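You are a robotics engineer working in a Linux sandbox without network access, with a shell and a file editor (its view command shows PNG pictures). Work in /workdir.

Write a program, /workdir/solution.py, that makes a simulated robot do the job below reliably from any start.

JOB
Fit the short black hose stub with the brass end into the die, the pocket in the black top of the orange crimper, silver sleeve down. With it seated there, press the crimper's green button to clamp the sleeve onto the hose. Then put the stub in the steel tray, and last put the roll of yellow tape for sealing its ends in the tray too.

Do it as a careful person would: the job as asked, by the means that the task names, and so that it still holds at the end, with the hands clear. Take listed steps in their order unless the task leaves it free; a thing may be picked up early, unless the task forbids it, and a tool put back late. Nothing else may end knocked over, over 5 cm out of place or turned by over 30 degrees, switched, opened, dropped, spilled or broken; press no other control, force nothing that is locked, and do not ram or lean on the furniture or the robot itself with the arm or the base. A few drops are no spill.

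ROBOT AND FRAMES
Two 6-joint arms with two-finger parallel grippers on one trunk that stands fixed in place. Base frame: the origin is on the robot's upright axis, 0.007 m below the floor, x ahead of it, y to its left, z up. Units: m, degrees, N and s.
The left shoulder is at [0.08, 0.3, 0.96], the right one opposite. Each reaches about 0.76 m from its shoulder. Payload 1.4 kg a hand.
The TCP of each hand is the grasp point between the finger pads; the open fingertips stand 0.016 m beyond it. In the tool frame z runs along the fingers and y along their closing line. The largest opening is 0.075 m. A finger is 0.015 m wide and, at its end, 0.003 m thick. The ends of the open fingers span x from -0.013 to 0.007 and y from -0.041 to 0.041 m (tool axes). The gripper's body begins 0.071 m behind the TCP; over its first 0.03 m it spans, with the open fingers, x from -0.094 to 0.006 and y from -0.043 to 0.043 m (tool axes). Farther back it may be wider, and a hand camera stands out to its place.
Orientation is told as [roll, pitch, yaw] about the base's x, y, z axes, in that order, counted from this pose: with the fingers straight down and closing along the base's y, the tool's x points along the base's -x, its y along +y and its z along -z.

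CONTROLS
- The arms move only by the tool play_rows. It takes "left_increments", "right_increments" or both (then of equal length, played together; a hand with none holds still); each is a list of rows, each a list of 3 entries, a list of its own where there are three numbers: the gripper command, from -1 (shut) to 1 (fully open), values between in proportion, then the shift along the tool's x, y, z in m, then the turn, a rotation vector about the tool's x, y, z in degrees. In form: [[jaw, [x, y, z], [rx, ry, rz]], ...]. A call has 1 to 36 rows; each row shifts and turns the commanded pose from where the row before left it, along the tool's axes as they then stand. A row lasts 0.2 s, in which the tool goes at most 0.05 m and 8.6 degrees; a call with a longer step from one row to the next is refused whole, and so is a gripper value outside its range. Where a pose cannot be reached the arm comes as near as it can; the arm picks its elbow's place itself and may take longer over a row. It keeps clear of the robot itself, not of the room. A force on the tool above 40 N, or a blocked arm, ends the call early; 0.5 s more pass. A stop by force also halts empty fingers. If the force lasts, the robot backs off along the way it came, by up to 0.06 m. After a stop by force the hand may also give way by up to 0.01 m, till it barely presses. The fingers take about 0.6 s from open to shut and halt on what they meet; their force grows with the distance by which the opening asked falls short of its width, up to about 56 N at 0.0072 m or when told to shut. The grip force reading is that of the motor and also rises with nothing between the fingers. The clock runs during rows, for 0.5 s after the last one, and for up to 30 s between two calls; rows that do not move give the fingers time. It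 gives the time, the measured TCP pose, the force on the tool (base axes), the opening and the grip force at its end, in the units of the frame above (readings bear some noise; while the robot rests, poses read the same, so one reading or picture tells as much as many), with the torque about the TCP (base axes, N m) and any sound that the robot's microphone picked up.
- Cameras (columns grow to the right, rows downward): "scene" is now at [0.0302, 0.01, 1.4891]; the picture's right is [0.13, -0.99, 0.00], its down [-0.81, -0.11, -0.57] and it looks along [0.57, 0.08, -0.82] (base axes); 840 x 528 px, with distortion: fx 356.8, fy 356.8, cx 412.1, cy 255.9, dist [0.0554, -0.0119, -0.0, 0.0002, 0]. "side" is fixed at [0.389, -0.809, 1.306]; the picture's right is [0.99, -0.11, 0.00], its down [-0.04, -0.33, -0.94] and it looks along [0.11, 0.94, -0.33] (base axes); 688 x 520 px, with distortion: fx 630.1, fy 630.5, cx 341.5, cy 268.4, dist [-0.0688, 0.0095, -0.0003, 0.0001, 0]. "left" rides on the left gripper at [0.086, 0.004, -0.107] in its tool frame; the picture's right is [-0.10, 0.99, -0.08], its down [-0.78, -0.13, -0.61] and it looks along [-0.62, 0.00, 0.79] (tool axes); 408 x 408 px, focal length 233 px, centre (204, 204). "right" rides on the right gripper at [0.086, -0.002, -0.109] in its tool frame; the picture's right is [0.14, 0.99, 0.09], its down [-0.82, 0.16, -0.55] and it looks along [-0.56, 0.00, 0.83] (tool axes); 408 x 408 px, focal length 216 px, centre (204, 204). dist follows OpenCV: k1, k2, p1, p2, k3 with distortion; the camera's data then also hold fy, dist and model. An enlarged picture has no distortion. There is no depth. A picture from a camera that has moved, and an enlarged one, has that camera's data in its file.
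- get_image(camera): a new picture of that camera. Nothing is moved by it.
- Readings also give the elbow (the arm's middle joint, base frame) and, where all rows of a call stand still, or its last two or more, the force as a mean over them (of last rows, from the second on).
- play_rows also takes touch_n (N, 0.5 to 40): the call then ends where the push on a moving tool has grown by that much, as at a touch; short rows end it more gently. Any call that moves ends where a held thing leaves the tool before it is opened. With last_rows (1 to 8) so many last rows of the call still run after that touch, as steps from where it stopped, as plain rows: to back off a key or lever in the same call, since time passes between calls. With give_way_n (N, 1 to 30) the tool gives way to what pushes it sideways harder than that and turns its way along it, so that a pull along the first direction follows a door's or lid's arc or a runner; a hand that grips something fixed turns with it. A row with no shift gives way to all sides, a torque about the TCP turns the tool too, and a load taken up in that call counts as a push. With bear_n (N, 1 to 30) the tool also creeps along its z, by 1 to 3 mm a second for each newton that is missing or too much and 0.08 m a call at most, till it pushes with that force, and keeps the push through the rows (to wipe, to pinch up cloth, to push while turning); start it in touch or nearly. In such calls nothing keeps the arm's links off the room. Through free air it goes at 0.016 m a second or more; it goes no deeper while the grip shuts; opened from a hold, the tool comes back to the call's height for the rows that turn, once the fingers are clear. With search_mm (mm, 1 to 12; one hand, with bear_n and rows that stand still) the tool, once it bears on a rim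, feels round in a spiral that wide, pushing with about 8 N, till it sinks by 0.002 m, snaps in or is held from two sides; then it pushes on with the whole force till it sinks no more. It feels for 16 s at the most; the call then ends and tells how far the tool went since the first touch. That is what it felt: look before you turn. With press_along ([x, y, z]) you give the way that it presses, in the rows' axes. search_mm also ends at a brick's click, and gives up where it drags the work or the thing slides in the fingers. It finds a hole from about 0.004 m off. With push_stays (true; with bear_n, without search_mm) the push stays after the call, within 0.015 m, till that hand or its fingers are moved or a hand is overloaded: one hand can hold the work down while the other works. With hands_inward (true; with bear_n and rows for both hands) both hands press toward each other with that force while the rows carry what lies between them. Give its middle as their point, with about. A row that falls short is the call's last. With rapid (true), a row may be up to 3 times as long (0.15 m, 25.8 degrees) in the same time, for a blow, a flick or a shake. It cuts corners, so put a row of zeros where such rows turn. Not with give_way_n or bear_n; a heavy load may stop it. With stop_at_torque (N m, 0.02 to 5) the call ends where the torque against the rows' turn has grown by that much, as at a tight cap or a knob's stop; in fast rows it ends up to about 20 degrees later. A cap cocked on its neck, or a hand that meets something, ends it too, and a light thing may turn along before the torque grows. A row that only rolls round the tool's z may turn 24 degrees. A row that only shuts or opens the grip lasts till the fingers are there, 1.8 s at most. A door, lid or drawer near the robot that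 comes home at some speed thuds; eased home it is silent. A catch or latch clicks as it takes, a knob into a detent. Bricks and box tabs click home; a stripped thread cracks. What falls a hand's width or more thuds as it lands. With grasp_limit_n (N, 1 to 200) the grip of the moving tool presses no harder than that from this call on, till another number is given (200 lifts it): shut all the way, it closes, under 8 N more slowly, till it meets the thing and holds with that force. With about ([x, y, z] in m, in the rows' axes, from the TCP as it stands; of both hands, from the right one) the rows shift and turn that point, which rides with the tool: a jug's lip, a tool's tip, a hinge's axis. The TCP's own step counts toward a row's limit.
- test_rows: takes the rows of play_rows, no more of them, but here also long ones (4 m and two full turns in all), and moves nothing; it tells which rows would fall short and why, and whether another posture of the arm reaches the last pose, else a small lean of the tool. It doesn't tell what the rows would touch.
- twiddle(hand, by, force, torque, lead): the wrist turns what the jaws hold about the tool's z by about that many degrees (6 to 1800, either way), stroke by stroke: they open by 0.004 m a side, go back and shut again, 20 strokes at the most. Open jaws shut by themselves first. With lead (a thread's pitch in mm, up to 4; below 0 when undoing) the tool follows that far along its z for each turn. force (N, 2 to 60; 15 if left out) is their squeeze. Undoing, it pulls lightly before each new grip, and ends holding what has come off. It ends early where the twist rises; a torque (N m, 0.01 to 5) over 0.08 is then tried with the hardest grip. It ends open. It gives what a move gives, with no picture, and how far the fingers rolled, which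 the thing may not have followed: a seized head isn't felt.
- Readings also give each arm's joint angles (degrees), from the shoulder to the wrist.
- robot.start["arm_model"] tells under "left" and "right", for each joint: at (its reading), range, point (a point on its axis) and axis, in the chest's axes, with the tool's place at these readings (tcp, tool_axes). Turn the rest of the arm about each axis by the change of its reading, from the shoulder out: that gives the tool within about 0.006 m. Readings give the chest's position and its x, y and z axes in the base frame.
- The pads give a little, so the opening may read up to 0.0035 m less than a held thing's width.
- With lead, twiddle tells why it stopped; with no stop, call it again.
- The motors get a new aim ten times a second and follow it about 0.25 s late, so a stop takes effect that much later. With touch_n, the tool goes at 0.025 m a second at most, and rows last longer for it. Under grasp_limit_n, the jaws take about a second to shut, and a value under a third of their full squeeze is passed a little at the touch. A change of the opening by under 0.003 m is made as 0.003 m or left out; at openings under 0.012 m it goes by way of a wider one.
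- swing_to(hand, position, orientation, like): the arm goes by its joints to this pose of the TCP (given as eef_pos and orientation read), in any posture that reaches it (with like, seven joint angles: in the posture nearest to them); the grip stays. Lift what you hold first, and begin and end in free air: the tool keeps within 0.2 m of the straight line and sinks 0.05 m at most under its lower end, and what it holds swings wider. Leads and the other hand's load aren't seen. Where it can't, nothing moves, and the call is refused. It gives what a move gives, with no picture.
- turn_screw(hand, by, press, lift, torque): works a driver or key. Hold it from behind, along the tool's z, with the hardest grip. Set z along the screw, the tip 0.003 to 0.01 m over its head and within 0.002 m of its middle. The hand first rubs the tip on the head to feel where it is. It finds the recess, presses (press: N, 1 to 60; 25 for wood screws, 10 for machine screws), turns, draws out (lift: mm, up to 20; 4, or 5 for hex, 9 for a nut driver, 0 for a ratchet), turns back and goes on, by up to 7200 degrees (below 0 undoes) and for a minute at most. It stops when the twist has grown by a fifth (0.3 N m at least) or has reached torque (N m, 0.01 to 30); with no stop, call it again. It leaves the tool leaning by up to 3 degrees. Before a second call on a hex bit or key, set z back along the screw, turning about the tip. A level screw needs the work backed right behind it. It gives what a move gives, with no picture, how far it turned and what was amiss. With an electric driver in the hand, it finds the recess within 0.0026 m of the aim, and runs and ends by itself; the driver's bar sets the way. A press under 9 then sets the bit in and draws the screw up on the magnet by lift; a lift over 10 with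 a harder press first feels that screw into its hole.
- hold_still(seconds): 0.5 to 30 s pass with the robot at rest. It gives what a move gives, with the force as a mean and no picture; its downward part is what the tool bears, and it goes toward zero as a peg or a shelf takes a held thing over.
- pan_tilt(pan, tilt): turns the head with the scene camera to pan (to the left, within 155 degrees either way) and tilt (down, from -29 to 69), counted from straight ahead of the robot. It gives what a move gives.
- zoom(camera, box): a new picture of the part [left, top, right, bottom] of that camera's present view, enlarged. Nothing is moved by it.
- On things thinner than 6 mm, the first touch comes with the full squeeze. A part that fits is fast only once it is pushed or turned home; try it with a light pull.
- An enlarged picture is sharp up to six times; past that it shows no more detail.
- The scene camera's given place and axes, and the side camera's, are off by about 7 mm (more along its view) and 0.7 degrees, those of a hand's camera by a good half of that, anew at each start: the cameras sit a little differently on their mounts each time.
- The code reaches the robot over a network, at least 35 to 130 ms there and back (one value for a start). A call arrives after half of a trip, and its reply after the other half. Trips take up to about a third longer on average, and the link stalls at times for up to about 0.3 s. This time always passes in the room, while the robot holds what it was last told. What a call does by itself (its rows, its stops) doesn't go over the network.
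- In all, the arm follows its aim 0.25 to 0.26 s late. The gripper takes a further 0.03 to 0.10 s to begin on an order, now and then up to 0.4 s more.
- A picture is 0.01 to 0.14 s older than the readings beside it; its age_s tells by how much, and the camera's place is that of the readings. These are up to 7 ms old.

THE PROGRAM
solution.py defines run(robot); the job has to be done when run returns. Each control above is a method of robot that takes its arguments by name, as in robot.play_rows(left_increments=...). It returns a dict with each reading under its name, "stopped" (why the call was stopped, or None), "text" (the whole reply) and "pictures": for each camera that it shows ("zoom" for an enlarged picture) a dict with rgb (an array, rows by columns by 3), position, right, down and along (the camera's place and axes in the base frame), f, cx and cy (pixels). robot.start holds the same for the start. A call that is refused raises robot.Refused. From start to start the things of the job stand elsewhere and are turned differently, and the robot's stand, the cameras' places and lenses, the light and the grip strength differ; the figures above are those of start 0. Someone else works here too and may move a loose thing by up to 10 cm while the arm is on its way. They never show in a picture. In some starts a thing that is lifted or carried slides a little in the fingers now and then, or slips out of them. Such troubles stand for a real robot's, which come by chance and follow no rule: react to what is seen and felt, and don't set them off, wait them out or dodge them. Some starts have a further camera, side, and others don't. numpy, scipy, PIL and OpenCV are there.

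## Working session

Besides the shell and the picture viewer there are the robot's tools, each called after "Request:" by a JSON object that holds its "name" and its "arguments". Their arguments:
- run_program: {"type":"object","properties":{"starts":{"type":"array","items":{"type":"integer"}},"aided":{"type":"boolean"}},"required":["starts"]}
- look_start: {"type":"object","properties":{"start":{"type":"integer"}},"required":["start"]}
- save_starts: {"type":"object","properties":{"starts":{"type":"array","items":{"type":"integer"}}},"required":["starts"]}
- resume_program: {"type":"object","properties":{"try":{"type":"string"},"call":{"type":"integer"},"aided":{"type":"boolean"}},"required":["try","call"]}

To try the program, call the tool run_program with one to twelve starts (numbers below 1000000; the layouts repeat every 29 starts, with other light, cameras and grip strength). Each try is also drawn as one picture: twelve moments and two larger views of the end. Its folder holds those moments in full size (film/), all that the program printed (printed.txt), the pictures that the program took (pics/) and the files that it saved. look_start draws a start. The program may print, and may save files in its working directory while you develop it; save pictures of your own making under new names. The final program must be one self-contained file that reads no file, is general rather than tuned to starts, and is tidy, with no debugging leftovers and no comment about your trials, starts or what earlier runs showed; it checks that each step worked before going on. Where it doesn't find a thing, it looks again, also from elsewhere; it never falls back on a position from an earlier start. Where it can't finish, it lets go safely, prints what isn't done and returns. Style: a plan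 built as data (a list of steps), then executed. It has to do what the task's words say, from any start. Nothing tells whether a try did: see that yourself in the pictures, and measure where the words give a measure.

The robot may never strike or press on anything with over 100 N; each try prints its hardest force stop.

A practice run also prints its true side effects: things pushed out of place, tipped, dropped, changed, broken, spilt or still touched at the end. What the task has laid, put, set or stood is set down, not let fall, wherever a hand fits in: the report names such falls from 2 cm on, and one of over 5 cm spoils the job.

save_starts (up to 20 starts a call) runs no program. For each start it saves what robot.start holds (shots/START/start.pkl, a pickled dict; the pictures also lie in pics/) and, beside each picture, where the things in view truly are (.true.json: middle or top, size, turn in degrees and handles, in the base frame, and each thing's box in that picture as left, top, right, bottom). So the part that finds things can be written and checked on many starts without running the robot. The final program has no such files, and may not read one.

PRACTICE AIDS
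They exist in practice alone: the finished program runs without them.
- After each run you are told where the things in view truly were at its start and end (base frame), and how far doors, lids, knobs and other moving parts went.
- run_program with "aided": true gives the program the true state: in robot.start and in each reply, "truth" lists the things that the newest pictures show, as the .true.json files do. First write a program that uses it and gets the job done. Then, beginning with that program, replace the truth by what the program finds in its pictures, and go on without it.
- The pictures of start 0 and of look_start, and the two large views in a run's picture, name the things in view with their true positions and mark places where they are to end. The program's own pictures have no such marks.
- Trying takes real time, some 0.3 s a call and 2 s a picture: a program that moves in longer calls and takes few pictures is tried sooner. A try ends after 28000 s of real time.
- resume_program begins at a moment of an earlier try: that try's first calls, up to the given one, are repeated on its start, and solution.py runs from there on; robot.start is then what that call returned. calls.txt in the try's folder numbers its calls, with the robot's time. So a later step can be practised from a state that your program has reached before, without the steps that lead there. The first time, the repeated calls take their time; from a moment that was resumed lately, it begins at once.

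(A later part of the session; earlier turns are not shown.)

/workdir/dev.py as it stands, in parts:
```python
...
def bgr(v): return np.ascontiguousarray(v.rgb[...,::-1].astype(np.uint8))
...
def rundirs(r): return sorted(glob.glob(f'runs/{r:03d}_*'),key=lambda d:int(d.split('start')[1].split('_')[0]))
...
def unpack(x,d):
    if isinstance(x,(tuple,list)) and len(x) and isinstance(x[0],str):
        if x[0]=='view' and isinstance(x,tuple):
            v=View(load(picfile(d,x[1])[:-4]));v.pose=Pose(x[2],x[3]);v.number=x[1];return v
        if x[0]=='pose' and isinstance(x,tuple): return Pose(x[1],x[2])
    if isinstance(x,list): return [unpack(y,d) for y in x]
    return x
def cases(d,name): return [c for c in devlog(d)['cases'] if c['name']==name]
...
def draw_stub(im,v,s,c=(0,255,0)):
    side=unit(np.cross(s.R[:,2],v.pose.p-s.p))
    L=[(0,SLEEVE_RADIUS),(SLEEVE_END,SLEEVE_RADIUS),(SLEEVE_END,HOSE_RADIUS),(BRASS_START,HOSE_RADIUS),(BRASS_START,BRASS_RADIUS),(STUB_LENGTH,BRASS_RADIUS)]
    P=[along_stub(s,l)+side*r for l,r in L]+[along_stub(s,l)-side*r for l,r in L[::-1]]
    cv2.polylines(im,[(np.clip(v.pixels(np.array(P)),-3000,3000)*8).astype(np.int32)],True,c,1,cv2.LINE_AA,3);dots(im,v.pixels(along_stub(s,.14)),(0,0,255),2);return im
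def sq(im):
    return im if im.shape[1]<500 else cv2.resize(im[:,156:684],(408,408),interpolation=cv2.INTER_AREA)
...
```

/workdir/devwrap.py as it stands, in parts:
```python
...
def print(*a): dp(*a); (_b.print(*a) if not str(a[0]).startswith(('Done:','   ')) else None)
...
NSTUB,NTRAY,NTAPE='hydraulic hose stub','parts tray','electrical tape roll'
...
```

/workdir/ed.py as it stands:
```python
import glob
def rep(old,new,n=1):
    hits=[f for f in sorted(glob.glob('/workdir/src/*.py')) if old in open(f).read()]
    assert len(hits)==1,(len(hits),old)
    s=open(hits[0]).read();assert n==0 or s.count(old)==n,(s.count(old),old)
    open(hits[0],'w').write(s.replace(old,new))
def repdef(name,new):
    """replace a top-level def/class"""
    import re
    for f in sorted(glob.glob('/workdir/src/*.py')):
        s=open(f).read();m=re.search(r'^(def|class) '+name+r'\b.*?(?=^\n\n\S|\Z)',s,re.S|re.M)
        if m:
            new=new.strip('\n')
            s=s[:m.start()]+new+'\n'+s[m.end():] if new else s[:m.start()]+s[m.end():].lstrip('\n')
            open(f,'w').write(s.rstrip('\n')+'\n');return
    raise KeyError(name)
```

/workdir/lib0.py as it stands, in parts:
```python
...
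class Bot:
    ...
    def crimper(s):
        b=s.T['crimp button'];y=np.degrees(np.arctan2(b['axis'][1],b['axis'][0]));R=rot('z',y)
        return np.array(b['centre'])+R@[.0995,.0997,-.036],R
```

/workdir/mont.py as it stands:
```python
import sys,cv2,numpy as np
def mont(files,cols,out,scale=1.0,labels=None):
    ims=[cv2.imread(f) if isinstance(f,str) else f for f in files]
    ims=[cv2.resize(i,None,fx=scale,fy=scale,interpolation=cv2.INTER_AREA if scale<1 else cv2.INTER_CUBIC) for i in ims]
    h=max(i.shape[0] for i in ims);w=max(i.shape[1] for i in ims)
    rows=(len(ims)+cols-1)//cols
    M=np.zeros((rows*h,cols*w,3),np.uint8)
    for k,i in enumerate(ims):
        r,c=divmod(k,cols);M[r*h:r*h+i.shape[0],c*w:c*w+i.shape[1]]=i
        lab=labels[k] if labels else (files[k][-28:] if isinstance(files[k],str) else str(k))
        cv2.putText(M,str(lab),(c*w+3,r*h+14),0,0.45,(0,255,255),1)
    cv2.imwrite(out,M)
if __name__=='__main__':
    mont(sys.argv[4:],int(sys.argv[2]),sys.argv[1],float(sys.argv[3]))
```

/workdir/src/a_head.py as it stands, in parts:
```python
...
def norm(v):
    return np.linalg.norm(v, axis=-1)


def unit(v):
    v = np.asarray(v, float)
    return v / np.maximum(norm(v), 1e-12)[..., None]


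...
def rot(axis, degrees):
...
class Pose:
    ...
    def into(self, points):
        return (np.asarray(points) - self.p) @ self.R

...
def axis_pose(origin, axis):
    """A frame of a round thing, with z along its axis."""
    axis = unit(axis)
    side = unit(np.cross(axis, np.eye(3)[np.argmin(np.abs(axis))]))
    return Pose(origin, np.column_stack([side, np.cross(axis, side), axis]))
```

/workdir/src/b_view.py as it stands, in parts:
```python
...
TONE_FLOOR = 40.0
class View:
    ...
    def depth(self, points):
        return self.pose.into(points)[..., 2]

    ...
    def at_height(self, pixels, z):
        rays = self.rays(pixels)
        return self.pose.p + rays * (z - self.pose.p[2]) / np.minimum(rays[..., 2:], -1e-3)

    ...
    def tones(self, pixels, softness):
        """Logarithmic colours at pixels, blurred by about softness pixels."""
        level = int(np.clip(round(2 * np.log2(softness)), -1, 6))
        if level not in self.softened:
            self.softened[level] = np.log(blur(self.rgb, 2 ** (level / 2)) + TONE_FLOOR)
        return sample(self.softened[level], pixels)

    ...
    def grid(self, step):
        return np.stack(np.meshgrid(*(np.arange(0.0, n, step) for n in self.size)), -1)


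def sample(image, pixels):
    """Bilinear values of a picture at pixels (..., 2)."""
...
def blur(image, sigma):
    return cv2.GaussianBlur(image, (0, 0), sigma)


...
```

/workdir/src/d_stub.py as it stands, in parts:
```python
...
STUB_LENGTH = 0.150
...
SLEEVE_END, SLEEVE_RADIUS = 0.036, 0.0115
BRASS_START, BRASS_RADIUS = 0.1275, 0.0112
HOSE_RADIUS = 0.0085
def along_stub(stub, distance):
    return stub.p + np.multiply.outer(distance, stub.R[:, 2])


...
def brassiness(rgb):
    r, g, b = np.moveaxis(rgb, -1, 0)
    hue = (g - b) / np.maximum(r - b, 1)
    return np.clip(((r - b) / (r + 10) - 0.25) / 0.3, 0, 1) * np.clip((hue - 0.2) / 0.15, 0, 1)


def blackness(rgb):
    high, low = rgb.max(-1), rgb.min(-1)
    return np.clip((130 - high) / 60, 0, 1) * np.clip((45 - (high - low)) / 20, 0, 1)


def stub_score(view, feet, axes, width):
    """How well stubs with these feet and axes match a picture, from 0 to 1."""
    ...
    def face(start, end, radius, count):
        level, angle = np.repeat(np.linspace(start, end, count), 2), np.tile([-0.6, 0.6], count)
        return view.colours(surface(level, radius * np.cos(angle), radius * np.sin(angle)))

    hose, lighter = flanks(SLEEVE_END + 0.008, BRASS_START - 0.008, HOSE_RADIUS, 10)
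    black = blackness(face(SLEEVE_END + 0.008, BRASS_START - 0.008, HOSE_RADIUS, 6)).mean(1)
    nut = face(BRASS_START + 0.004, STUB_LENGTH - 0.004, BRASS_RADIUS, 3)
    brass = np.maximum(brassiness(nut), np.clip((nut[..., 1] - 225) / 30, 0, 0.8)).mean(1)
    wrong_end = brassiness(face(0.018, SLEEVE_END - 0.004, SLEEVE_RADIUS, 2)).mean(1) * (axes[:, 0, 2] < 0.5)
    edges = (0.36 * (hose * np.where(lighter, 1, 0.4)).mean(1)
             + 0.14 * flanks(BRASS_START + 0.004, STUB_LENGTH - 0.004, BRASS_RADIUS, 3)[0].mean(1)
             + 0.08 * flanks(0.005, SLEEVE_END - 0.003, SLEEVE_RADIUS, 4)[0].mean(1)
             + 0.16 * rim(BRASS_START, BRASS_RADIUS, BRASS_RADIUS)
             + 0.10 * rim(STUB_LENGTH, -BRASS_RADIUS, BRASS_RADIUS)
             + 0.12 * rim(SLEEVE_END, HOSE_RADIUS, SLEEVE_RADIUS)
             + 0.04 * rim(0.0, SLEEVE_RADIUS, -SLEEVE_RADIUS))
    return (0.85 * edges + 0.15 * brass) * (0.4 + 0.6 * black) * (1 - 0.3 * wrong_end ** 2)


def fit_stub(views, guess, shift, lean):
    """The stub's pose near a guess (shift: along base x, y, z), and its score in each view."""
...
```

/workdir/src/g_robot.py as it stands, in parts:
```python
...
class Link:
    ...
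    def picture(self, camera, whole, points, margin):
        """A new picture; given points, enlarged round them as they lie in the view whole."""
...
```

View /workdir/v/a.png

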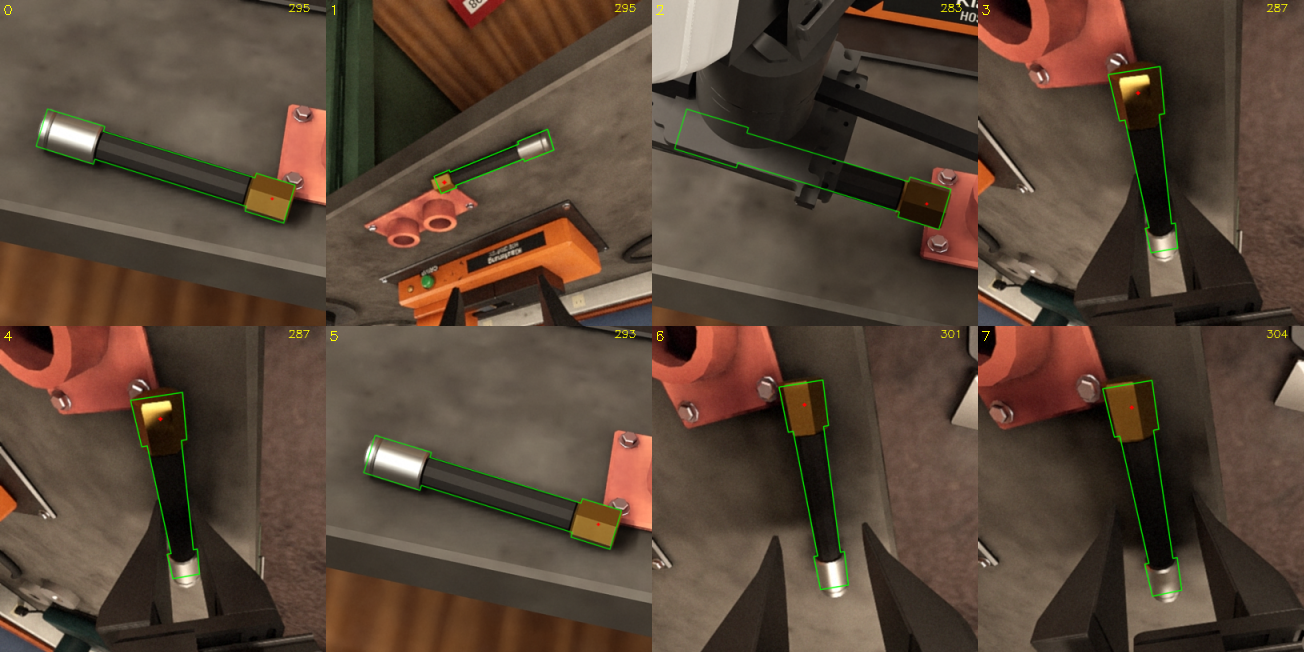

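```bash
cd /workdir && cat > drops.py <<'E'
exec(open('dev.py').read())
def drops(runs=(22,)):
    for r in runs:
        for d in rundirs(r):
            C=cases(d,'snap');B=unpack(C[0]['args'][1],d)
            for c in C[1:]:
                if c['args'][0]=='drop': yield d.split('start')[1]+'@%d'%c['n'],B,unpack(c['args'][1],d),unpack(c['args'][2],d),unpack(c['crimper'],d)
E
cat > t.py <<'E'
exec(open('drops.py').read())
A=[]
for name,B,V,s,cr in drops():
    sc=[fit_stub([v],s,.004,2.)[1][0] for v in V]
    print(name,np.round(sc,2),'zoom %.1f'%(V[1].f/V[0].f),end=' | ')
    im=sq(bgr(V[2]));im=cv2.resize(im,(272,272),interpolation=cv2.INTER_AREA);cv2.putText(im,name+' %.2f'%sc[2],(30,14),0,.45,(0,255,255));A.append((sc[2],im))
A.sort(key=lambda a:a[0])
mont([a[1] for a in A[:15]],5,'v/a.png',1)
E
python3 t.py
```

```text
29@60 [0.56 0.57 0.56 0.67 0.58] zoom 2.2 | 31@63 [0.51 0.55 0.56 0.49 0.56] zoom 1.9 | 31@98 [0.59 0.56 0.58 0.52 0.49] zoom 1.9 | 33@59 [0.66 0.68 0.69 0.63 0.69] zoom 1.7 | 36@64 [0.66 0.69 0.7  0.65 0.68] zoom 1.9 | 36@91 [0.6  0.66 0.61 0.6  0.67] zoom 1.9 | 36@119 [0.66 0.66 0.66 0.6  0.67] zoom 1.9 | 39@61 [0.64 0.64 0.62 0.57 0.63] zoom 2.2 | 39@90 [0.64 0.67 0.69 0.67 0.65] zoom 2.2 | 39@117 [0.56 0.6  0.57 0.58 0.59] zoom 2.2 | 39@178 [0.63 0.56 0.54 0.3  0.49] zoom 2.2 | 39@254 [0.58 0.59 0.57 0.55 0.53] zoom 2.2 | 42@60 [0.69 0.71 0.72 0.71 0.65] zoom 2.3 | 42@88 [0.66 0.68 0.69 0.66 0.62] zoom 2.3 | 42@115 [0.64 0.66 0.68 0.64 0.64] zoom 2.3 | 42@142 [0.54 0.59 0.59 0.56 0.49] zoom 2.3 | 44@61 [0.61 0.64 0.66 0.58 0.49] zoom 2.1 | 47@59 [0.68 0.7  0.72 0.71 0.68] zoom 2.1 | 47@87 [0.7  0.7  0.71 0.68 0.68] zoom 2.1 | 
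```

View /workdir/v/a.png

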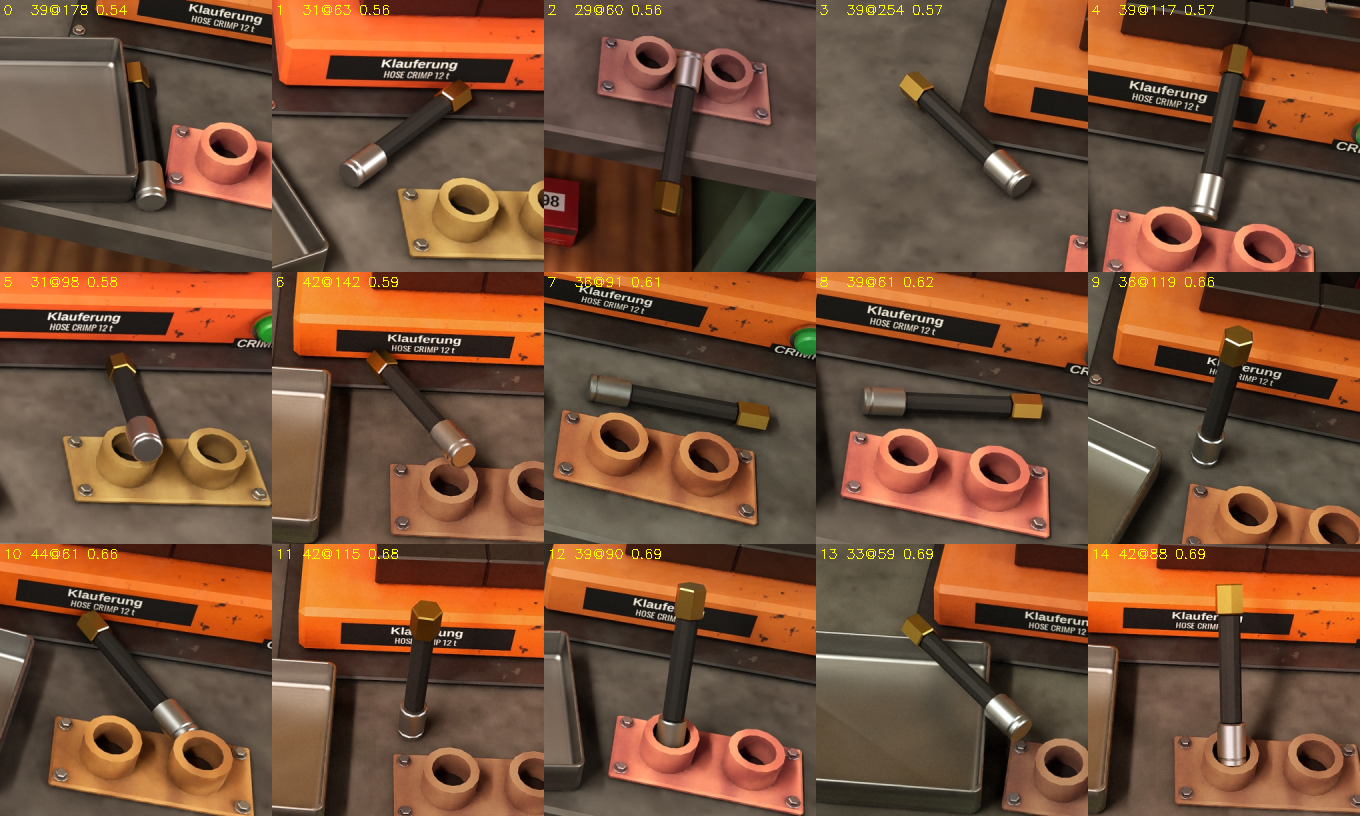

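```bash
cd /workdir && cat >> drops.py <<'E'
def wholes():
    """(name, whole view, true centre, crimper, true pose or None)"""
    for name,B,V,s,cr in drops(): yield name,V[0],along_stub(s,.075),cr,s
    for r in(20,21,22):
        for d in rundirs(r):
            for c in cases(d,'stub_likenesses')[:6]:
                v=unpack(c['args'][0],d)
                yield '%d/%s@%d'%(r,d.split('start')[1],c['n']),v,c['truth'][NSTUB][0],unpack(c['crimper'],d),None
E
cat > t.py <<'E'
exec(open('drops.py').read())
from multiprocessing import Pool
cv2.setNumThreads(1)
def new(view, crimper):
    level, bench = (SLEEVE_END + BRASS_START) / 2, crimper.p[2]
    breadth = 2 * HOSE_RADIUS * view.f / view.depth(view.at_height(view.size / 2, bench))
    tone = np.log(blur(view.rgb, 1.0).max(-1) + TONE_FLOOR)
    disc = cv2.getStructuringElement(cv2.MORPH_ELLIPSE, (2 * int(breadth) + 1,) * 2)
    streaks = blur(np.minimum(cv2.morphologyEx(tone, cv2.MORPH_BLACKHAT, disc),CAP) * blackness(view.rgb), breadth / 4)
    pixels = view.grid(breadth / 2.5).reshape(-1, 2)
    x, y, _ = crimper.into(view.at_height(pixels, bench + 0.05)).T
    pixels = pixels[(np.abs(x + 0.1) < 0.3) & (np.abs(y - 0.1) < 0.55)]
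    pixels = pixels[np.argsort(-sample(streaks, pixels))[:NP]]
    ways = np.array([(rot("z", yaw) @ rot("y", lean))[:, 2] for lean, count in ((0, 1), (25, 10), (50, 18), (80, 24), (100, 24))
            for yaw in np.arange(count) * 360 / count+lean])
    middles = np.vstack([view.at_height(pixels, bench + 0.015 + level * abs(way[2])) for way in ways])
    axes = np.repeat(ways, len(pixels), 0)
    feet = middles - axes * level
    scores = np.concatenate([stub_score(view, f, a, 0.005) for f,a in zip(np.array_split(feet,30),np.array_split(axes,30))])
    likenesses=[]
    ends=view.pixels(np.stack([feet,feet+axes*STUB_LENGTH],1))
    for _ in range(12):
        best = scores.argmax()
        stub, (score,) = fit_stub([view], axis_pose(feet[best], axes[best]), 0.01, 12.0)
        likenesses.append((stub, score))
        scores[norm(ends - ends[best]).max(1) < 2*breadth] = 0
    return likenesses,pixels
CAP,NP=float(sys.argv[1]),int(sys.argv[2])
W=list(wholes())
def f(i):
    name,v,c,cr,s=W[i];t=time.process_time();L,px=new(v,cr);t=time.process_time()-t
    k=v.depth(c)/v.f
    ok=[norm(v.pixels(along_stub(l,.075))-v.pixels(c))*k<.008 and (s is None or norm(v.pixels(l.p)-v.pixels(s.p))*k<.02) for l,_ in L]
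    sc=np.array([x[1] for x in L]);ok=np.array(ok)
    near=np.flatnonzero(norm(px-v.pixels(c))*k<.009)
    return name,sc[ok].max(initial=0),sc[~ok].max(initial=0),int(np.argmax(ok&(sc>sc[ok].max(initial=0)-.03))),near[0] if len(near) else -1,t
R=Pool(8).map(f,range(len(W)))
print(len(R),'t',np.mean([r[5] for r in R]))
for r in R:
    if r[1]<.56 or r[1]-r[2]<.08 or r[3]>1 or r[4]>300: print('%s true %.2f other %.2f rank %d pixelrank %d'%r[:5])
E
nproc; python3 t.py 9 1200; python3 t.py 0.3 1200
```

```text
2
86 t 2.339831502244186
29@60 true 0.00 other 0.53 rank 0 pixelrank -1
31@63 true 0.00 other 0.62 rank 0 pixelrank -1
31@98 true 0.00 other 0.59 rank 0 pixelrank 99
33@59 true 0.66 other 0.69 rank 0 pixelrank 495
36@64 true 0.67 other 0.70 rank 1 pixelrank 41
36@91 true 0.60 other 0.72 rank 1 pixelrank 692
36@119 true 0.66 other 0.69 rank 2 pixelrank 683
39@61 true 0.64 other 0.73 rank 1 pixelrank 291
39@90 true 0.00 other 0.73 rank 0 pixelrank 115
39@117 true 0.00 other 0.73 rank 0 pixelrank -1
39@178 true 0.63 other 0.72 rank 1 pixelrank 80
39@254 true 0.58 other 0.73 rank 10 pixelrank 958
42@88 true 0.00 other 0.62 rank 0 pixelrank 254
42@115 true 0.64 other 0.63 rank 0 pixelrank 264
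42@142 true 0.00 other 0.64 rank 0 pixelrank -1
44@61 true 0.00 other 0.63 rank 0 pixelrank 1153
47@59 true 0.67 other 0.62 rank 0 pixelrank 398
47@87 true 0.70 other 0.63 rank 1 pixelrank 169
20/2@28 true 0.65 other 0.61 rank 0 pixelrank 31
20/2@122 true 0.60 other 0.56 rank 0 pixelrank 21
20/4@26 true 0.68 other 0.60 rank 0 pixelrank 63
20/6@26 true 0.68 other 0.73 rank 0 pixelrank 34
20/6@119 true 0.63 other 0.65 rank 0 pixelrank 24
20/11@124 true 0.54 other 0.61 rank 0 pixelrank 129
20/12@26 true 0.67 other 0.63 rank 0 pixelrank 62
20/12@120 true 0.60 other 0.50 rank 0 pixelrank 322
20/13@26 true 0.65 other 0.71 rank 0 pixelrank 29
20/13@116 true 0.62 other 0.58 rank 0 pixelrank 620
21/0@26 true 0.69 other 0.71 rank 0 pixelrank 45
21/0@122 true 0.61 other 0.62 rank 1 pixelrank 55
21/3@26 true 0.68 other 0.65 rank 0 pixelrank 27
21/3@127 true 0.63 other 0.64 rank 0 pixelrank 156
21/5@26 true 0.68 other 0.70 rank 0 pixelrank 27
21/5@113 true 0.63 other 0.63 rank 3 pixelrank 228
21/7@118 true 0.65 other 0.66 rank 0 pixelrank 188
21/8@26 true 0.66 other 0.63 rank 0 pixelrank 26
21/8@118 true 0.70 other 0.66 rank 0 pixelrank 67
21/9@26 true 0.69 other 0.67 rank 5 pixelrank 42
21/9@125 true 0.57 other 0.64 rank 2 pixelrank 53
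21/10@28 true 0.66 other 0.67 rank 1 pixelrank 12
21/10@46 true 0.00 other 0.68 rank 0 pixelrank 412
21/10@70 true 0.00 other 0.67 rank 0 pixelrank 992
21/10@94 true 0.00 other 0.69 rank 0 pixelrank -1
21/10@124 true 0.00 other 0.66 rank 0 pixelrank -1
21/10@131 true 0.00 other 0.68 rank 0 pixelrank 359
21/14@28 true 0.66 other 0.67 rank 0 pixelrank 56
21/14@46 true 0.64 other 0.69 rank 3 pixelrank 543
21/14@70 true 0.65 other 0.65 rank 0 pixelrank 698
21/14@161 true 0.64 other 0.65 rank 0 pixelrank 480
21/15@28 true 0.68 other 0.66 rank 0 pixelrank 36
21/15@119 true 0.61 other 0.58 rank 0 pixelrank 277
21/16@30 true 0.68 other 0.60 rank 0 pixelrank 41
21/16@124 true 0.63 other 0.59 rank 0 pixelrank 49
21/17@30 true 0.68 other 0.65 rank 0 pixelrank 37
21/17@121 true 0.63 other 0.66 rank 1 pixelrank 469
22/29@26 true 0.66 other 0.65 rank 0 pixelrank 20
22/29@89 true 0.60 other 0.54 rank 6 pixelrank 1131
22/29@123 true 0.57 other 0.55 rank 0 pixelrank -1
22/31@30 true 0.66 other 0.59 rank 0 pixelrank 15
22/31@133 true 0.66 other 0.59 rank 0 pixelrank 176
22/33@26 true 0.69 other 0.68 rank 0 pixelrank 48
22/33@88 true 0.60 other 0.66 rank 1 pixelrank 1064
22/33@124 true 0.61 other 0.63 rank 0 pixelrank 763
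22/33@157 true 0.00 other 0.68 rank 0 pixelrank 982
22/33@189 true 0.00 other 0.68 rank 0 pixelrank 818
22/33@242 true 0.00 other 0.68 rank 0 pixelrank 1012
22/36@30 true 0.68 other 0.73 rank 0 pixelrank 35
22/39@28 true 0.66 other 0.73 rank 1 pixelrank 14
22/39@147 true 0.65 other 0.73 rank 5 pixelrank 599
22/39@223 true 0.62 other 0.73 rank 9 pixelrank 513
22/39@292 true 0.67 other 0.73 rank 1 pixelrank 425
22/42@26 true 0.68 other 0.64 rank 0 pixelrank 17
22/42@170 true 0.70 other 0.63 rank 0 pixelrank 686
22/44@28 true 0.68 other 0.63 rank 0 pixelrank 28
22/47@26 true 0.69 other 0.63 rank 0 pixelrank 70
22/47@115 true 0.67 other 0.63 rank 0 pixelrank 891
22/47@147 true 0.65 other 0.62 rank 0 pixelrank 1023
22/47@179 true 0.65 other 0.60 rank 0 pixelrank 807
22/47@246 true 0.67 other 0.60 rank 0 pixelrank 703
22/47@279 true 0.66 other 0.61 rank 0 pixelrank 612
86 t 2.475544760488372
29@60 true 0.00 other 0.53 rank 0 pixelrank -1
31@63 true 0.52 other 0.62 rank 5 pixelrank 1087
31@98 true 0.00 other 0.59 rank 0 pixelrank 5
33@59 true 0.66 other 0.69 rank 0 pixelrank 205
36@64 true 0.67 other 0.72 rank 1 pixelrank 24
36@91 true 0.60 other 0.72 rank 1 pixelrank 439
36@119 true 0.65 other 0.69 rank 1 pixelrank 285
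39@61 true 0.64 other 0.73 rank 2 pixelrank 135
39@90 true 0.00 other 0.73 rank 0 pixelrank 41
39@117 true 0.00 other 0.73 rank 0 pixelrank 1143
39@178 true 0.63 other 0.72 rank 1 pixelrank 10
39@254 true 0.58 other 0.73 rank 10 pixelrank 865
42@88 true 0.66 other 0.62 rank 1 pixelrank 194
42@115 true 0.64 other 0.63 rank 0 pixelrank 140
42@142 true 0.00 other 0.64 rank 0 pixelrank 1184
44@61 true 0.00 other 0.63 rank 0 pixelrank 979
47@59 true 0.67 other 0.62 rank 0 pixelrank 48
47@87 true 0.70 other 0.63 rank 1 pixelrank 130
20/2@28 true 0.65 other 0.61 rank 0 pixelrank 9
20/2@122 true 0.60 other 0.56 rank 0 pixelrank 7
20/4@26 true 0.68 other 0.60 rank 0 pixelrank 8
20/6@26 true 0.68 other 0.73 rank 0 pixelrank 8
20/6@119 true 0.63 other 0.65 rank 0 pixelrank 3
20/11@124 true 0.54 other 0.61 rank 0 pixelrank 72
20/12@26 true 0.67 other 0.63 rank 0 pixelrank 25
20/12@120 true 0.60 other 0.51 rank 0 pixelrank 381
20/13@26 true 0.65 other 0.71 rank 0 pixelrank 10
20/13@116 true 0.62 other 0.58 rank 0 pixelrank 493
21/0@26 true 0.69 other 0.71 rank 0 pixelrank 15
21/0@122 true 0.61 other 0.62 rank 1 pixelrank 1
21/3@26 true 0.68 other 0.65 rank 0 pixelrank 0
21/3@127 true 0.63 other 0.64 rank 0 pixelrank 60
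21/5@26 true 0.68 other 0.72 rank 0 pixelrank 7
21/5@113 true 0.63 other 0.63 rank 3 pixelrank 198
21/7@118 true 0.65 other 0.66 rank 0 pixelrank 121
21/8@26 true 0.66 other 0.63 rank 0 pixelrank 20
21/8@118 true 0.70 other 0.66 rank 0 pixelrank 44
21/9@26 true 0.69 other 0.67 rank 5 pixelrank 21
21/9@125 true 0.57 other 0.64 rank 2 pixelrank 1
21/10@28 true 0.66 other 0.67 rank 1 pixelrank 17
21/10@46 true 0.00 other 0.68 rank 0 pixelrank 113
21/10@70 true 0.00 other 0.67 rank 0 pixelrank 836
21/10@94 true 0.00 other 0.69 rank 0 pixelrank -1
21/10@124 true 0.00 other 0.66 rank 0 pixelrank -1
21/10@131 true 0.00 other 0.68 rank 0 pixelrank 103
21/14@28 true 0.66 other 0.67 rank 0 pixelrank 2
21/14@46 true 0.64 other 0.69 rank 2 pixelrank 338
21/14@70 true 0.65 other 0.65 rank 0 pixelrank 696
21/14@161 true 0.64 other 0.65 rank 0 pixelrank 418
21/15@28 true 0.68 other 0.66 rank 0 pixelrank 2
21/15@119 true 0.61 other 0.58 rank 0 pixelrank 332
21/16@30 true 0.68 other 0.60 rank 0 pixelrank 31
21/16@124 true 0.63 other 0.59 rank 0 pixelrank 1
21/17@30 true 0.68 other 0.65 rank 0 pixelrank 10
21/17@121 true 0.63 other 0.66 rank 1 pixelrank 456
22/29@26 true 0.66 other 0.65 rank 0 pixelrank 13
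22/29@89 true 0.60 other 0.52 rank 2 pixelrank 1001
22/29@123 true 0.57 other 0.55 rank 0 pixelrank 1039
22/31@30 true 0.66 other 0.59 rank 0 pixelrank 13
22/31@133 true 0.66 other 0.59 rank 0 pixelrank 137
22/33@26 true 0.69 other 0.68 rank 0 pixelrank 19
22/33@88 true 0.60 other 0.66 rank 1 pixelrank 827
22/33@124 true 0.61 other 0.63 rank 0 pixelrank 504
22/33@157 true 0.61 other 0.68 rank 7 pixelrank 737
22/33@189 true 0.60 other 0.68 rank 1 pixelrank 563
22/33@242 true 0.58 other 0.68 rank 5 pixelrank 765
22/36@30 true 0.68 other 0.73 rank 0 pixelrank 2
22/39@28 true 0.66 other 0.73 rank 1 pixelrank 15
22/39@147 true 0.65 other 0.73 rank 5 pixelrank 452
22/39@223 true 0.62 other 0.73 rank 9 pixelrank 372
22/39@292 true 0.67 other 0.73 rank 1 pixelrank 320
22/42@26 true 0.68 other 0.64 rank 0 pixelrank 3
22/42@170 true 0.70 other 0.63 rank 0 pixelrank 493
22/44@28 true 0.68 other 0.63 rank 0 pixelrank 6
22/47@26 true 0.69 other 0.63 rank 0 pixelrank 38
22/47@115 true 0.67 other 0.63 rank 0 pixelrank 592
22/47@147 true 0.65 other 0.62 rank 0 pixelrank 723
22/47@179 true 0.65 other 0.62 rank 0 pixelrank 506
22/47@246 true 0.67 other 0.60 rank 0 pixelrank 437
22/47@279 true 0.66 other 0.61 rank 0 pixelrank 366
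```

```bash
cd /workdir && cat > t2.py <<'E'
exec(open('t.py').read().split('CAP,NP=')[0]);CAP,NP=.3,1200
W={w[0]:w for w in wholes()}
A=[]
for n in('39@90','36@91','42@142','21/10@46','29@60'):
    name,v,c,cr,s=W[n];L,px=new(v,cr)
    L=[l for l in sorted(L,key=lambda l:-l[1]) if norm(v.pixels(along_stub(l[0],.075))-v.pixels(c))>4][:3]
    for l,sc in L:
        im=draw_stub(bgr(v),v,l);m=v.pixels(along_stub(l,.075));im=cv2.resize(cv2.getRectSubPix(im,(90,90),tuple(m)),(225,225),interpolation=cv2.INTER_CUBIC);cv2.putText(im,'%.2f'%sc,(60,14),0,.45,(0,255,255));A.append(im)
for k,(name,B,V,s,cr) in enumerate(drops()):
    if name in('39@178','31@98','42@142'):
        t=lambda v:np.log(blur(v.rgb,1.)+40);d=t(V[0])-t(B[0]);print(np.median(d,(0,1)));d=norm(d-np.median(d,(0,1)));print(np.percentile(d,[50,90,99]))
        m=V[0].pixels(along_stub(s,.075));im=np.uint8(np.clip(d*700,0,255));A.append(cv2.cvtColor(cv2.getRectSubPix(im,(225,225),tuple(m)),cv2.COLOR_GRAY2BGR))
mont(A,6,'v/a.png',1)
E
python3 t2.py
```

```text
[0. 0. 0.]
[0.0074 0.0189 0.0832]
[0. 0. 0.]
[0.0095 0.0256 0.3336]
[0. 0. 0.]
[0.015  0.0417 0.189 ]
```

View /workdir/v/a.png

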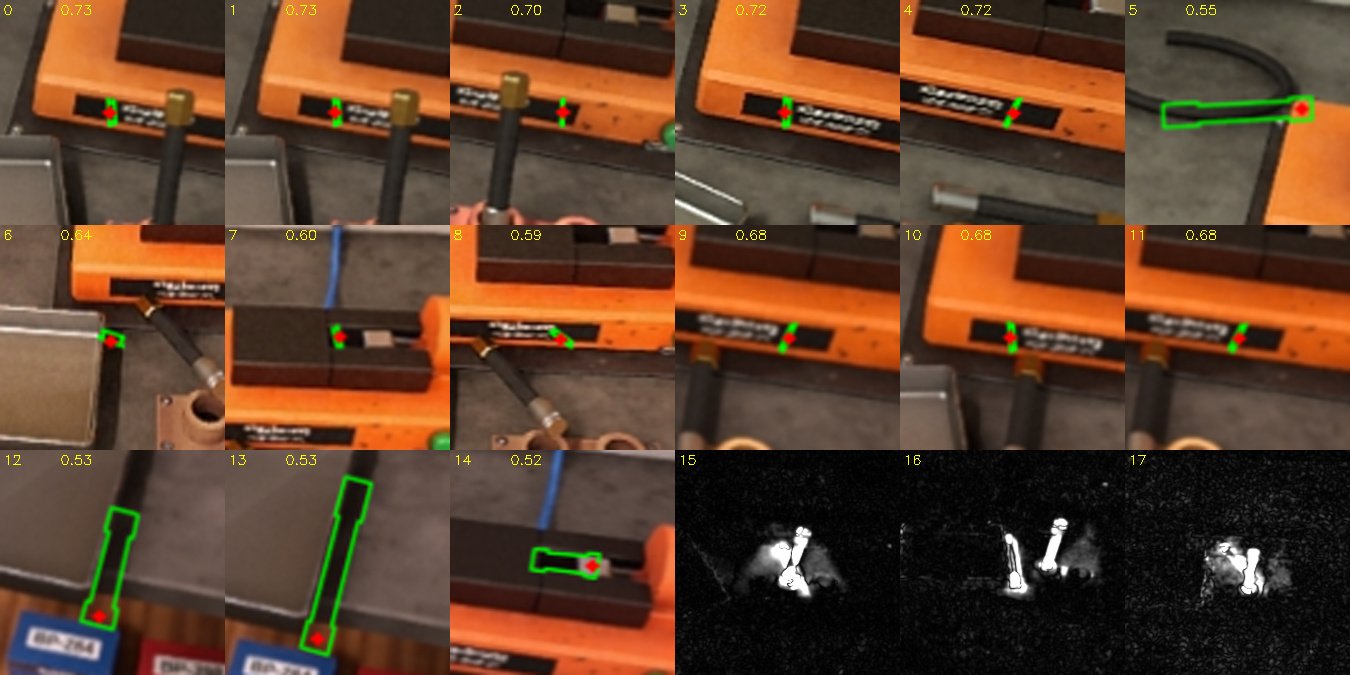

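```bash
cd /workdir && cat > t.py <<'E'
from ed import *
rep('''    wrong_end = brassiness(face(0.018, SLEEVE_END - 0.004, SLEEVE_RADIUS, 2)).mean(1) * (axes[:, 0, 2] < 0.5)
''','''    sleeve = face(0.018, SLEEVE_END - 0.004, SLEEVE_RADIUS, 2)
    not_silver = np.maximum(brassiness(sleeve), blackness(1.2 * sleeve)).mean(1) * (axes[:, 0, 2] < 0.7)
    broadside = np.minimum(unit(eye)[:, None] @ near.swapaxes(1, 2) / 0.45, 1).ravel()
''')
rep('''(1 - 0.3 * wrong_end ** 2)''','''(1 - 0.3 * not_silver ** 2) * broadside''')
repdef('stub_likenesses','''
def likely_hose(view, crimper, before):
    """Pixels on the bench that are black, and part of a streak or new since an earlier picture."""
    bench = crimper.p[2]
    breadth = 2 * HOSE_RADIUS * view.f / view.depth(view.at_height(view.size / 2, bench))
    tone = np.log(blur(view.rgb, 1.0).max(-1) + TONE_FLOOR)
    disc = cv2.getStructuringElement(cv2.MORPH_ELLIPSE, (2 * int(breadth) + 1,) * 2)
    streaks = np.minimum(cv2.morphologyEx(tone, cv2.MORPH_BLACKHAT, disc), 0.3)
    change = norm(view.tones(view.grid(1), 1.0) - before.tones(before.pixels(view.at_height(view.grid(1), bench)), 1.0))
    interest = blur((streaks + 3 * blur(np.minimum(change, 0.3), breadth)) * blackness(view.rgb), breadth / 4)
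    pixels = view.grid(breadth / 2.5).reshape(-1, 2)
    x, y, _ = crimper.into(view.at_height(pixels, bench + 0.05)).T
    pixels = pixels[(np.abs(x + 0.1) < 0.3) & (np.abs(y - 0.1) < 0.55)]
    return pixels[np.argsort(-sample(interest, pixels))[:800]]


def stub_likenesses(view, crimper, before):
    """Poses of the stub that match one picture, the best first; their depth is still open."""
    level, pixels = (SLEEVE_END + BRASS_START) / 2, likely_hose(view, crimper, before)
    ways = [(rot("z", lean + 360 * k / count) @ rot("y", lean))[:, 2]
            for lean, count in ((0, 1), (25, 10), (50, 18), (80, 24), (100, 24)) for k in range(count)]
    feet = [view.at_height(pixels, crimper.p[2] + 0.015 + level * abs(way[2])) - level * way for way in ways]
    axes = [np.tile(way, (len(pixels), 1)) for way in ways]
    scores = np.concatenate([stub_score(view, *stubs, 0.005) for stubs in zip(feet, axes)])
    feet, axes = np.vstack(feet), np.vstack(axes)
    ends = view.pixels(np.stack([feet, feet + axes * STUB_LENGTH], 1))
    likenesses = []
    for _ in range(10):
        best = scores.argmax()
        stub, (score,) = fit_stub([view], axis_pose(feet[best], axes[best]), 0.01, 12.0)
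        likenesses.append((stub, score))
        scores[norm(ends - ends[best]).max(1) < 0.04 * view.f] = 0
    likenesses.sort(key=lambda likeness: -likeness[1])
    return [stub for stub, score in likenesses[:3] if score > max(0.4, likenesses[0][1] - 0.08)]
''')
E
python3 t.py; cat > t7.py <<'E'
exec(open('drops.py').read().replace("yield name,V[0],along_stub(s,.075),cr,s","yield name,V[0],along_stub(s,.075),cr,s,B[0]").replace("unpack(c['crimper'],d),None","unpack(c['crimper'],d),None,unpack(cases(d,'stub_likenesses')[0]['args'][0],d)"))
from multiprocessing import Pool
cv2.setNumThreads(1)
W=list(wholes())
def f(i):
    name,v,c,cr,s,b=W[i];t=time.process_time();L=[]
    f0=globals()['fit_stub']
    def g(*a): r=f0(*a);L.append((r[0],r[1][0]));return r
    globals()['fit_stub']=g;stub_likenesses(v,cr,b);globals()['fit_stub']=f0;t=time.process_time()-t
    k=v.depth(c)/v.f;px=likely_hose(v,cr,b)
    ok=[norm(v.pixels(along_stub(l,.075))-v.pixels(c))*k<.008 and (s is None or norm(v.pixels(l.p)-v.pixels(s.p))*k<.02) for l,_ in L]
    sc=np.array([x[1] for x in L]);ok=np.array(ok)
    near=np.flatnonzero(norm(px-v.pixels(c))*k<.009)
    return name,sc[ok].max(initial=0),sc[~ok].max(initial=0),int(np.argmax(ok&(sc>sc[ok].max(initial=0)-.03))),near[0] if len(near) else -1,t
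R=Pool(2).map(f,range(len(W)))
print(len(R),'t',np.mean([r[5] for r in R]))
for r in [r for r in R if r[1]<.54 or r[1]-r[2]<.05 or r[3]>3 or r[4]>400][:25]: print('%s true %.2f other %.2f rank %d pixelrank %d'%r[:5])
E
python3 t7.py
```

```text
86 t 1.766211386244186
31@63 true 0.52 other 0.52 rank 3 pixelrank 10
31@98 true 0.59 other 0.52 rank 4 pixelrank 3
36@91 true 0.61 other 0.62 rank 1 pixelrank 9
36@119 true 0.66 other 0.62 rank 0 pixelrank 40
39@117 true 0.00 other 0.55 rank 0 pixelrank 13
39@178 true 0.63 other 0.58 rank 0 pixelrank 5
42@142 true 0.55 other 0.58 rank 7 pixelrank 4
20/6@26 true 0.68 other 0.63 rank 0 pixelrank 8
20/6@119 true 0.63 other 0.62 rank 0 pixelrank 3
20/12@120 true 0.60 other 0.39 rank 7 pixelrank 20
20/13@116 true 0.55 other 0.51 rank 0 pixelrank 19
21/0@122 true 0.60 other 0.61 rank 0 pixelrank 5
21/5@113 true 0.54 other 0.41 rank 0 pixelrank 0
21/7@118 true 0.65 other 0.65 rank 0 pixelrank 4
21/10@46 true 0.00 other 0.51 rank 0 pixelrank 0
21/10@70 true 0.00 other 0.53 rank 0 pixelrank 5
21/10@94 true 0.50 other 0.50 rank 4 pixelrank 47
21/10@124 true 0.00 other 0.50 rank 0 pixelrank 57
21/10@131 true 0.00 other 0.51 rank 0 pixelrank 0
21/15@28 true 0.68 other 0.65 rank 0 pixelrank 2
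21/17@121 true 0.65 other 0.65 rank 0 pixelrank 15
22/29@26 true 0.66 other 0.64 rank 0 pixelrank 13
22/29@123 true 0.61 other 0.55 rank 6 pixelrank 18
22/33@189 true 0.58 other 0.53 rank 0 pixelrank 6
```

```bash
cd /workdir && cat > t.py <<'E'
from ed import *
rep('[:800]]','[:300]]')
rep('''    ways = [(rot("z", lean + 360 * k / count) @ rot("y", lean))[:, 2]
            for lean, count in ((0, 1), (25, 10), (50, 18), (80, 24), (100, 24)) for k in range(count)]
''','''    ways = [rot("z", 137.5 * k) @ [np.sqrt(1 - z * z), 0, z] for k, z in enumerate(np.linspace(1, -0.4, 350))]
''')
E
python3 t.py; cat >> t7.py <<'E'
A=[]
for r in [r for r in R if r[1]-r[2]<.04][:18]:
    name,v,c,cr,s,b=[w for w in W if w[0]==r[0]][0];l=r[6];m=v.pixels(along_stub(l,.075)).round()
    im=cv2.resize(cv2.getRectSubPix(bgr(v),(75,75),tuple(m)),(225,225),interpolation=cv2.INTER_CUBIC);v.f*=3;v.centre=(v.centre-m)*3+112;draw_stub(im,v,l);cv2.putText(im,'%s %.2f'%(name,r[2]),(40,14),0,.45,(0,255,255));A.append(im)
if A: mont(A,6,'v/a.png',1)
E
sed -i 's/else -1,t$/else -1,t,L[np.argmax(sc*~ok)][0]/' t7.py; python3 t7.py
```

```text
86 t 2.6739334667209294
31@63 true 0.00 other 0.53 rank 0 pixelrank 10
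36@91 true 0.61 other 0.57 rank 0 pixelrank 9
39@61 true 0.63 other 0.62 rank 1 pixelrank 1
39@117 true 0.56 other 0.56 rank 6 pixelrank 13
39@178 true 0.64 other 0.61 rank 1 pixelrank 5
39@254 true 0.58 other 0.62 rank 0 pixelrank 33
42@142 true 0.00 other 0.58 rank 0 pixelrank 4
20/6@26 true 0.68 other 0.64 rank 0 pixelrank 8
20/6@119 true 0.63 other 0.61 rank 0 pixelrank 3
20/13@116 true 0.56 other 0.56 rank 1 pixelrank 19
21/0@122 true 0.61 other 0.61 rank 0 pixelrank 5
21/1@26 true 0.67 other 0.63 rank 0 pixelrank 5
21/3@127 true 0.64 other 0.62 rank 0 pixelrank 3
21/5@113 true 0.57 other 0.60 rank 0 pixelrank 0
21/7@30 true 0.67 other 0.65 rank 0 pixelrank 38
21/7@118 true 0.60 other 0.65 rank 2 pixelrank 4
21/8@118 true 0.64 other 0.64 rank 0 pixelrank 21
21/9@125 true 0.54 other 0.64 rank 2 pixelrank 5
21/10@46 true 0.00 other 0.55 rank 0 pixelrank 0
21/10@70 true 0.00 other 0.52 rank 0 pixelrank 5
21/10@94 true 0.00 other 0.62 rank 0 pixelrank 47
21/10@124 true 0.47 other 0.50 rank 2 pixelrank 57
21/10@131 true 0.00 other 0.55 rank 0 pixelrank 0
21/14@28 true 0.66 other 0.63 rank 0 pixelrank 2
21/14@161 true 0.59 other 0.62 rank 1 pixelrank 13
```

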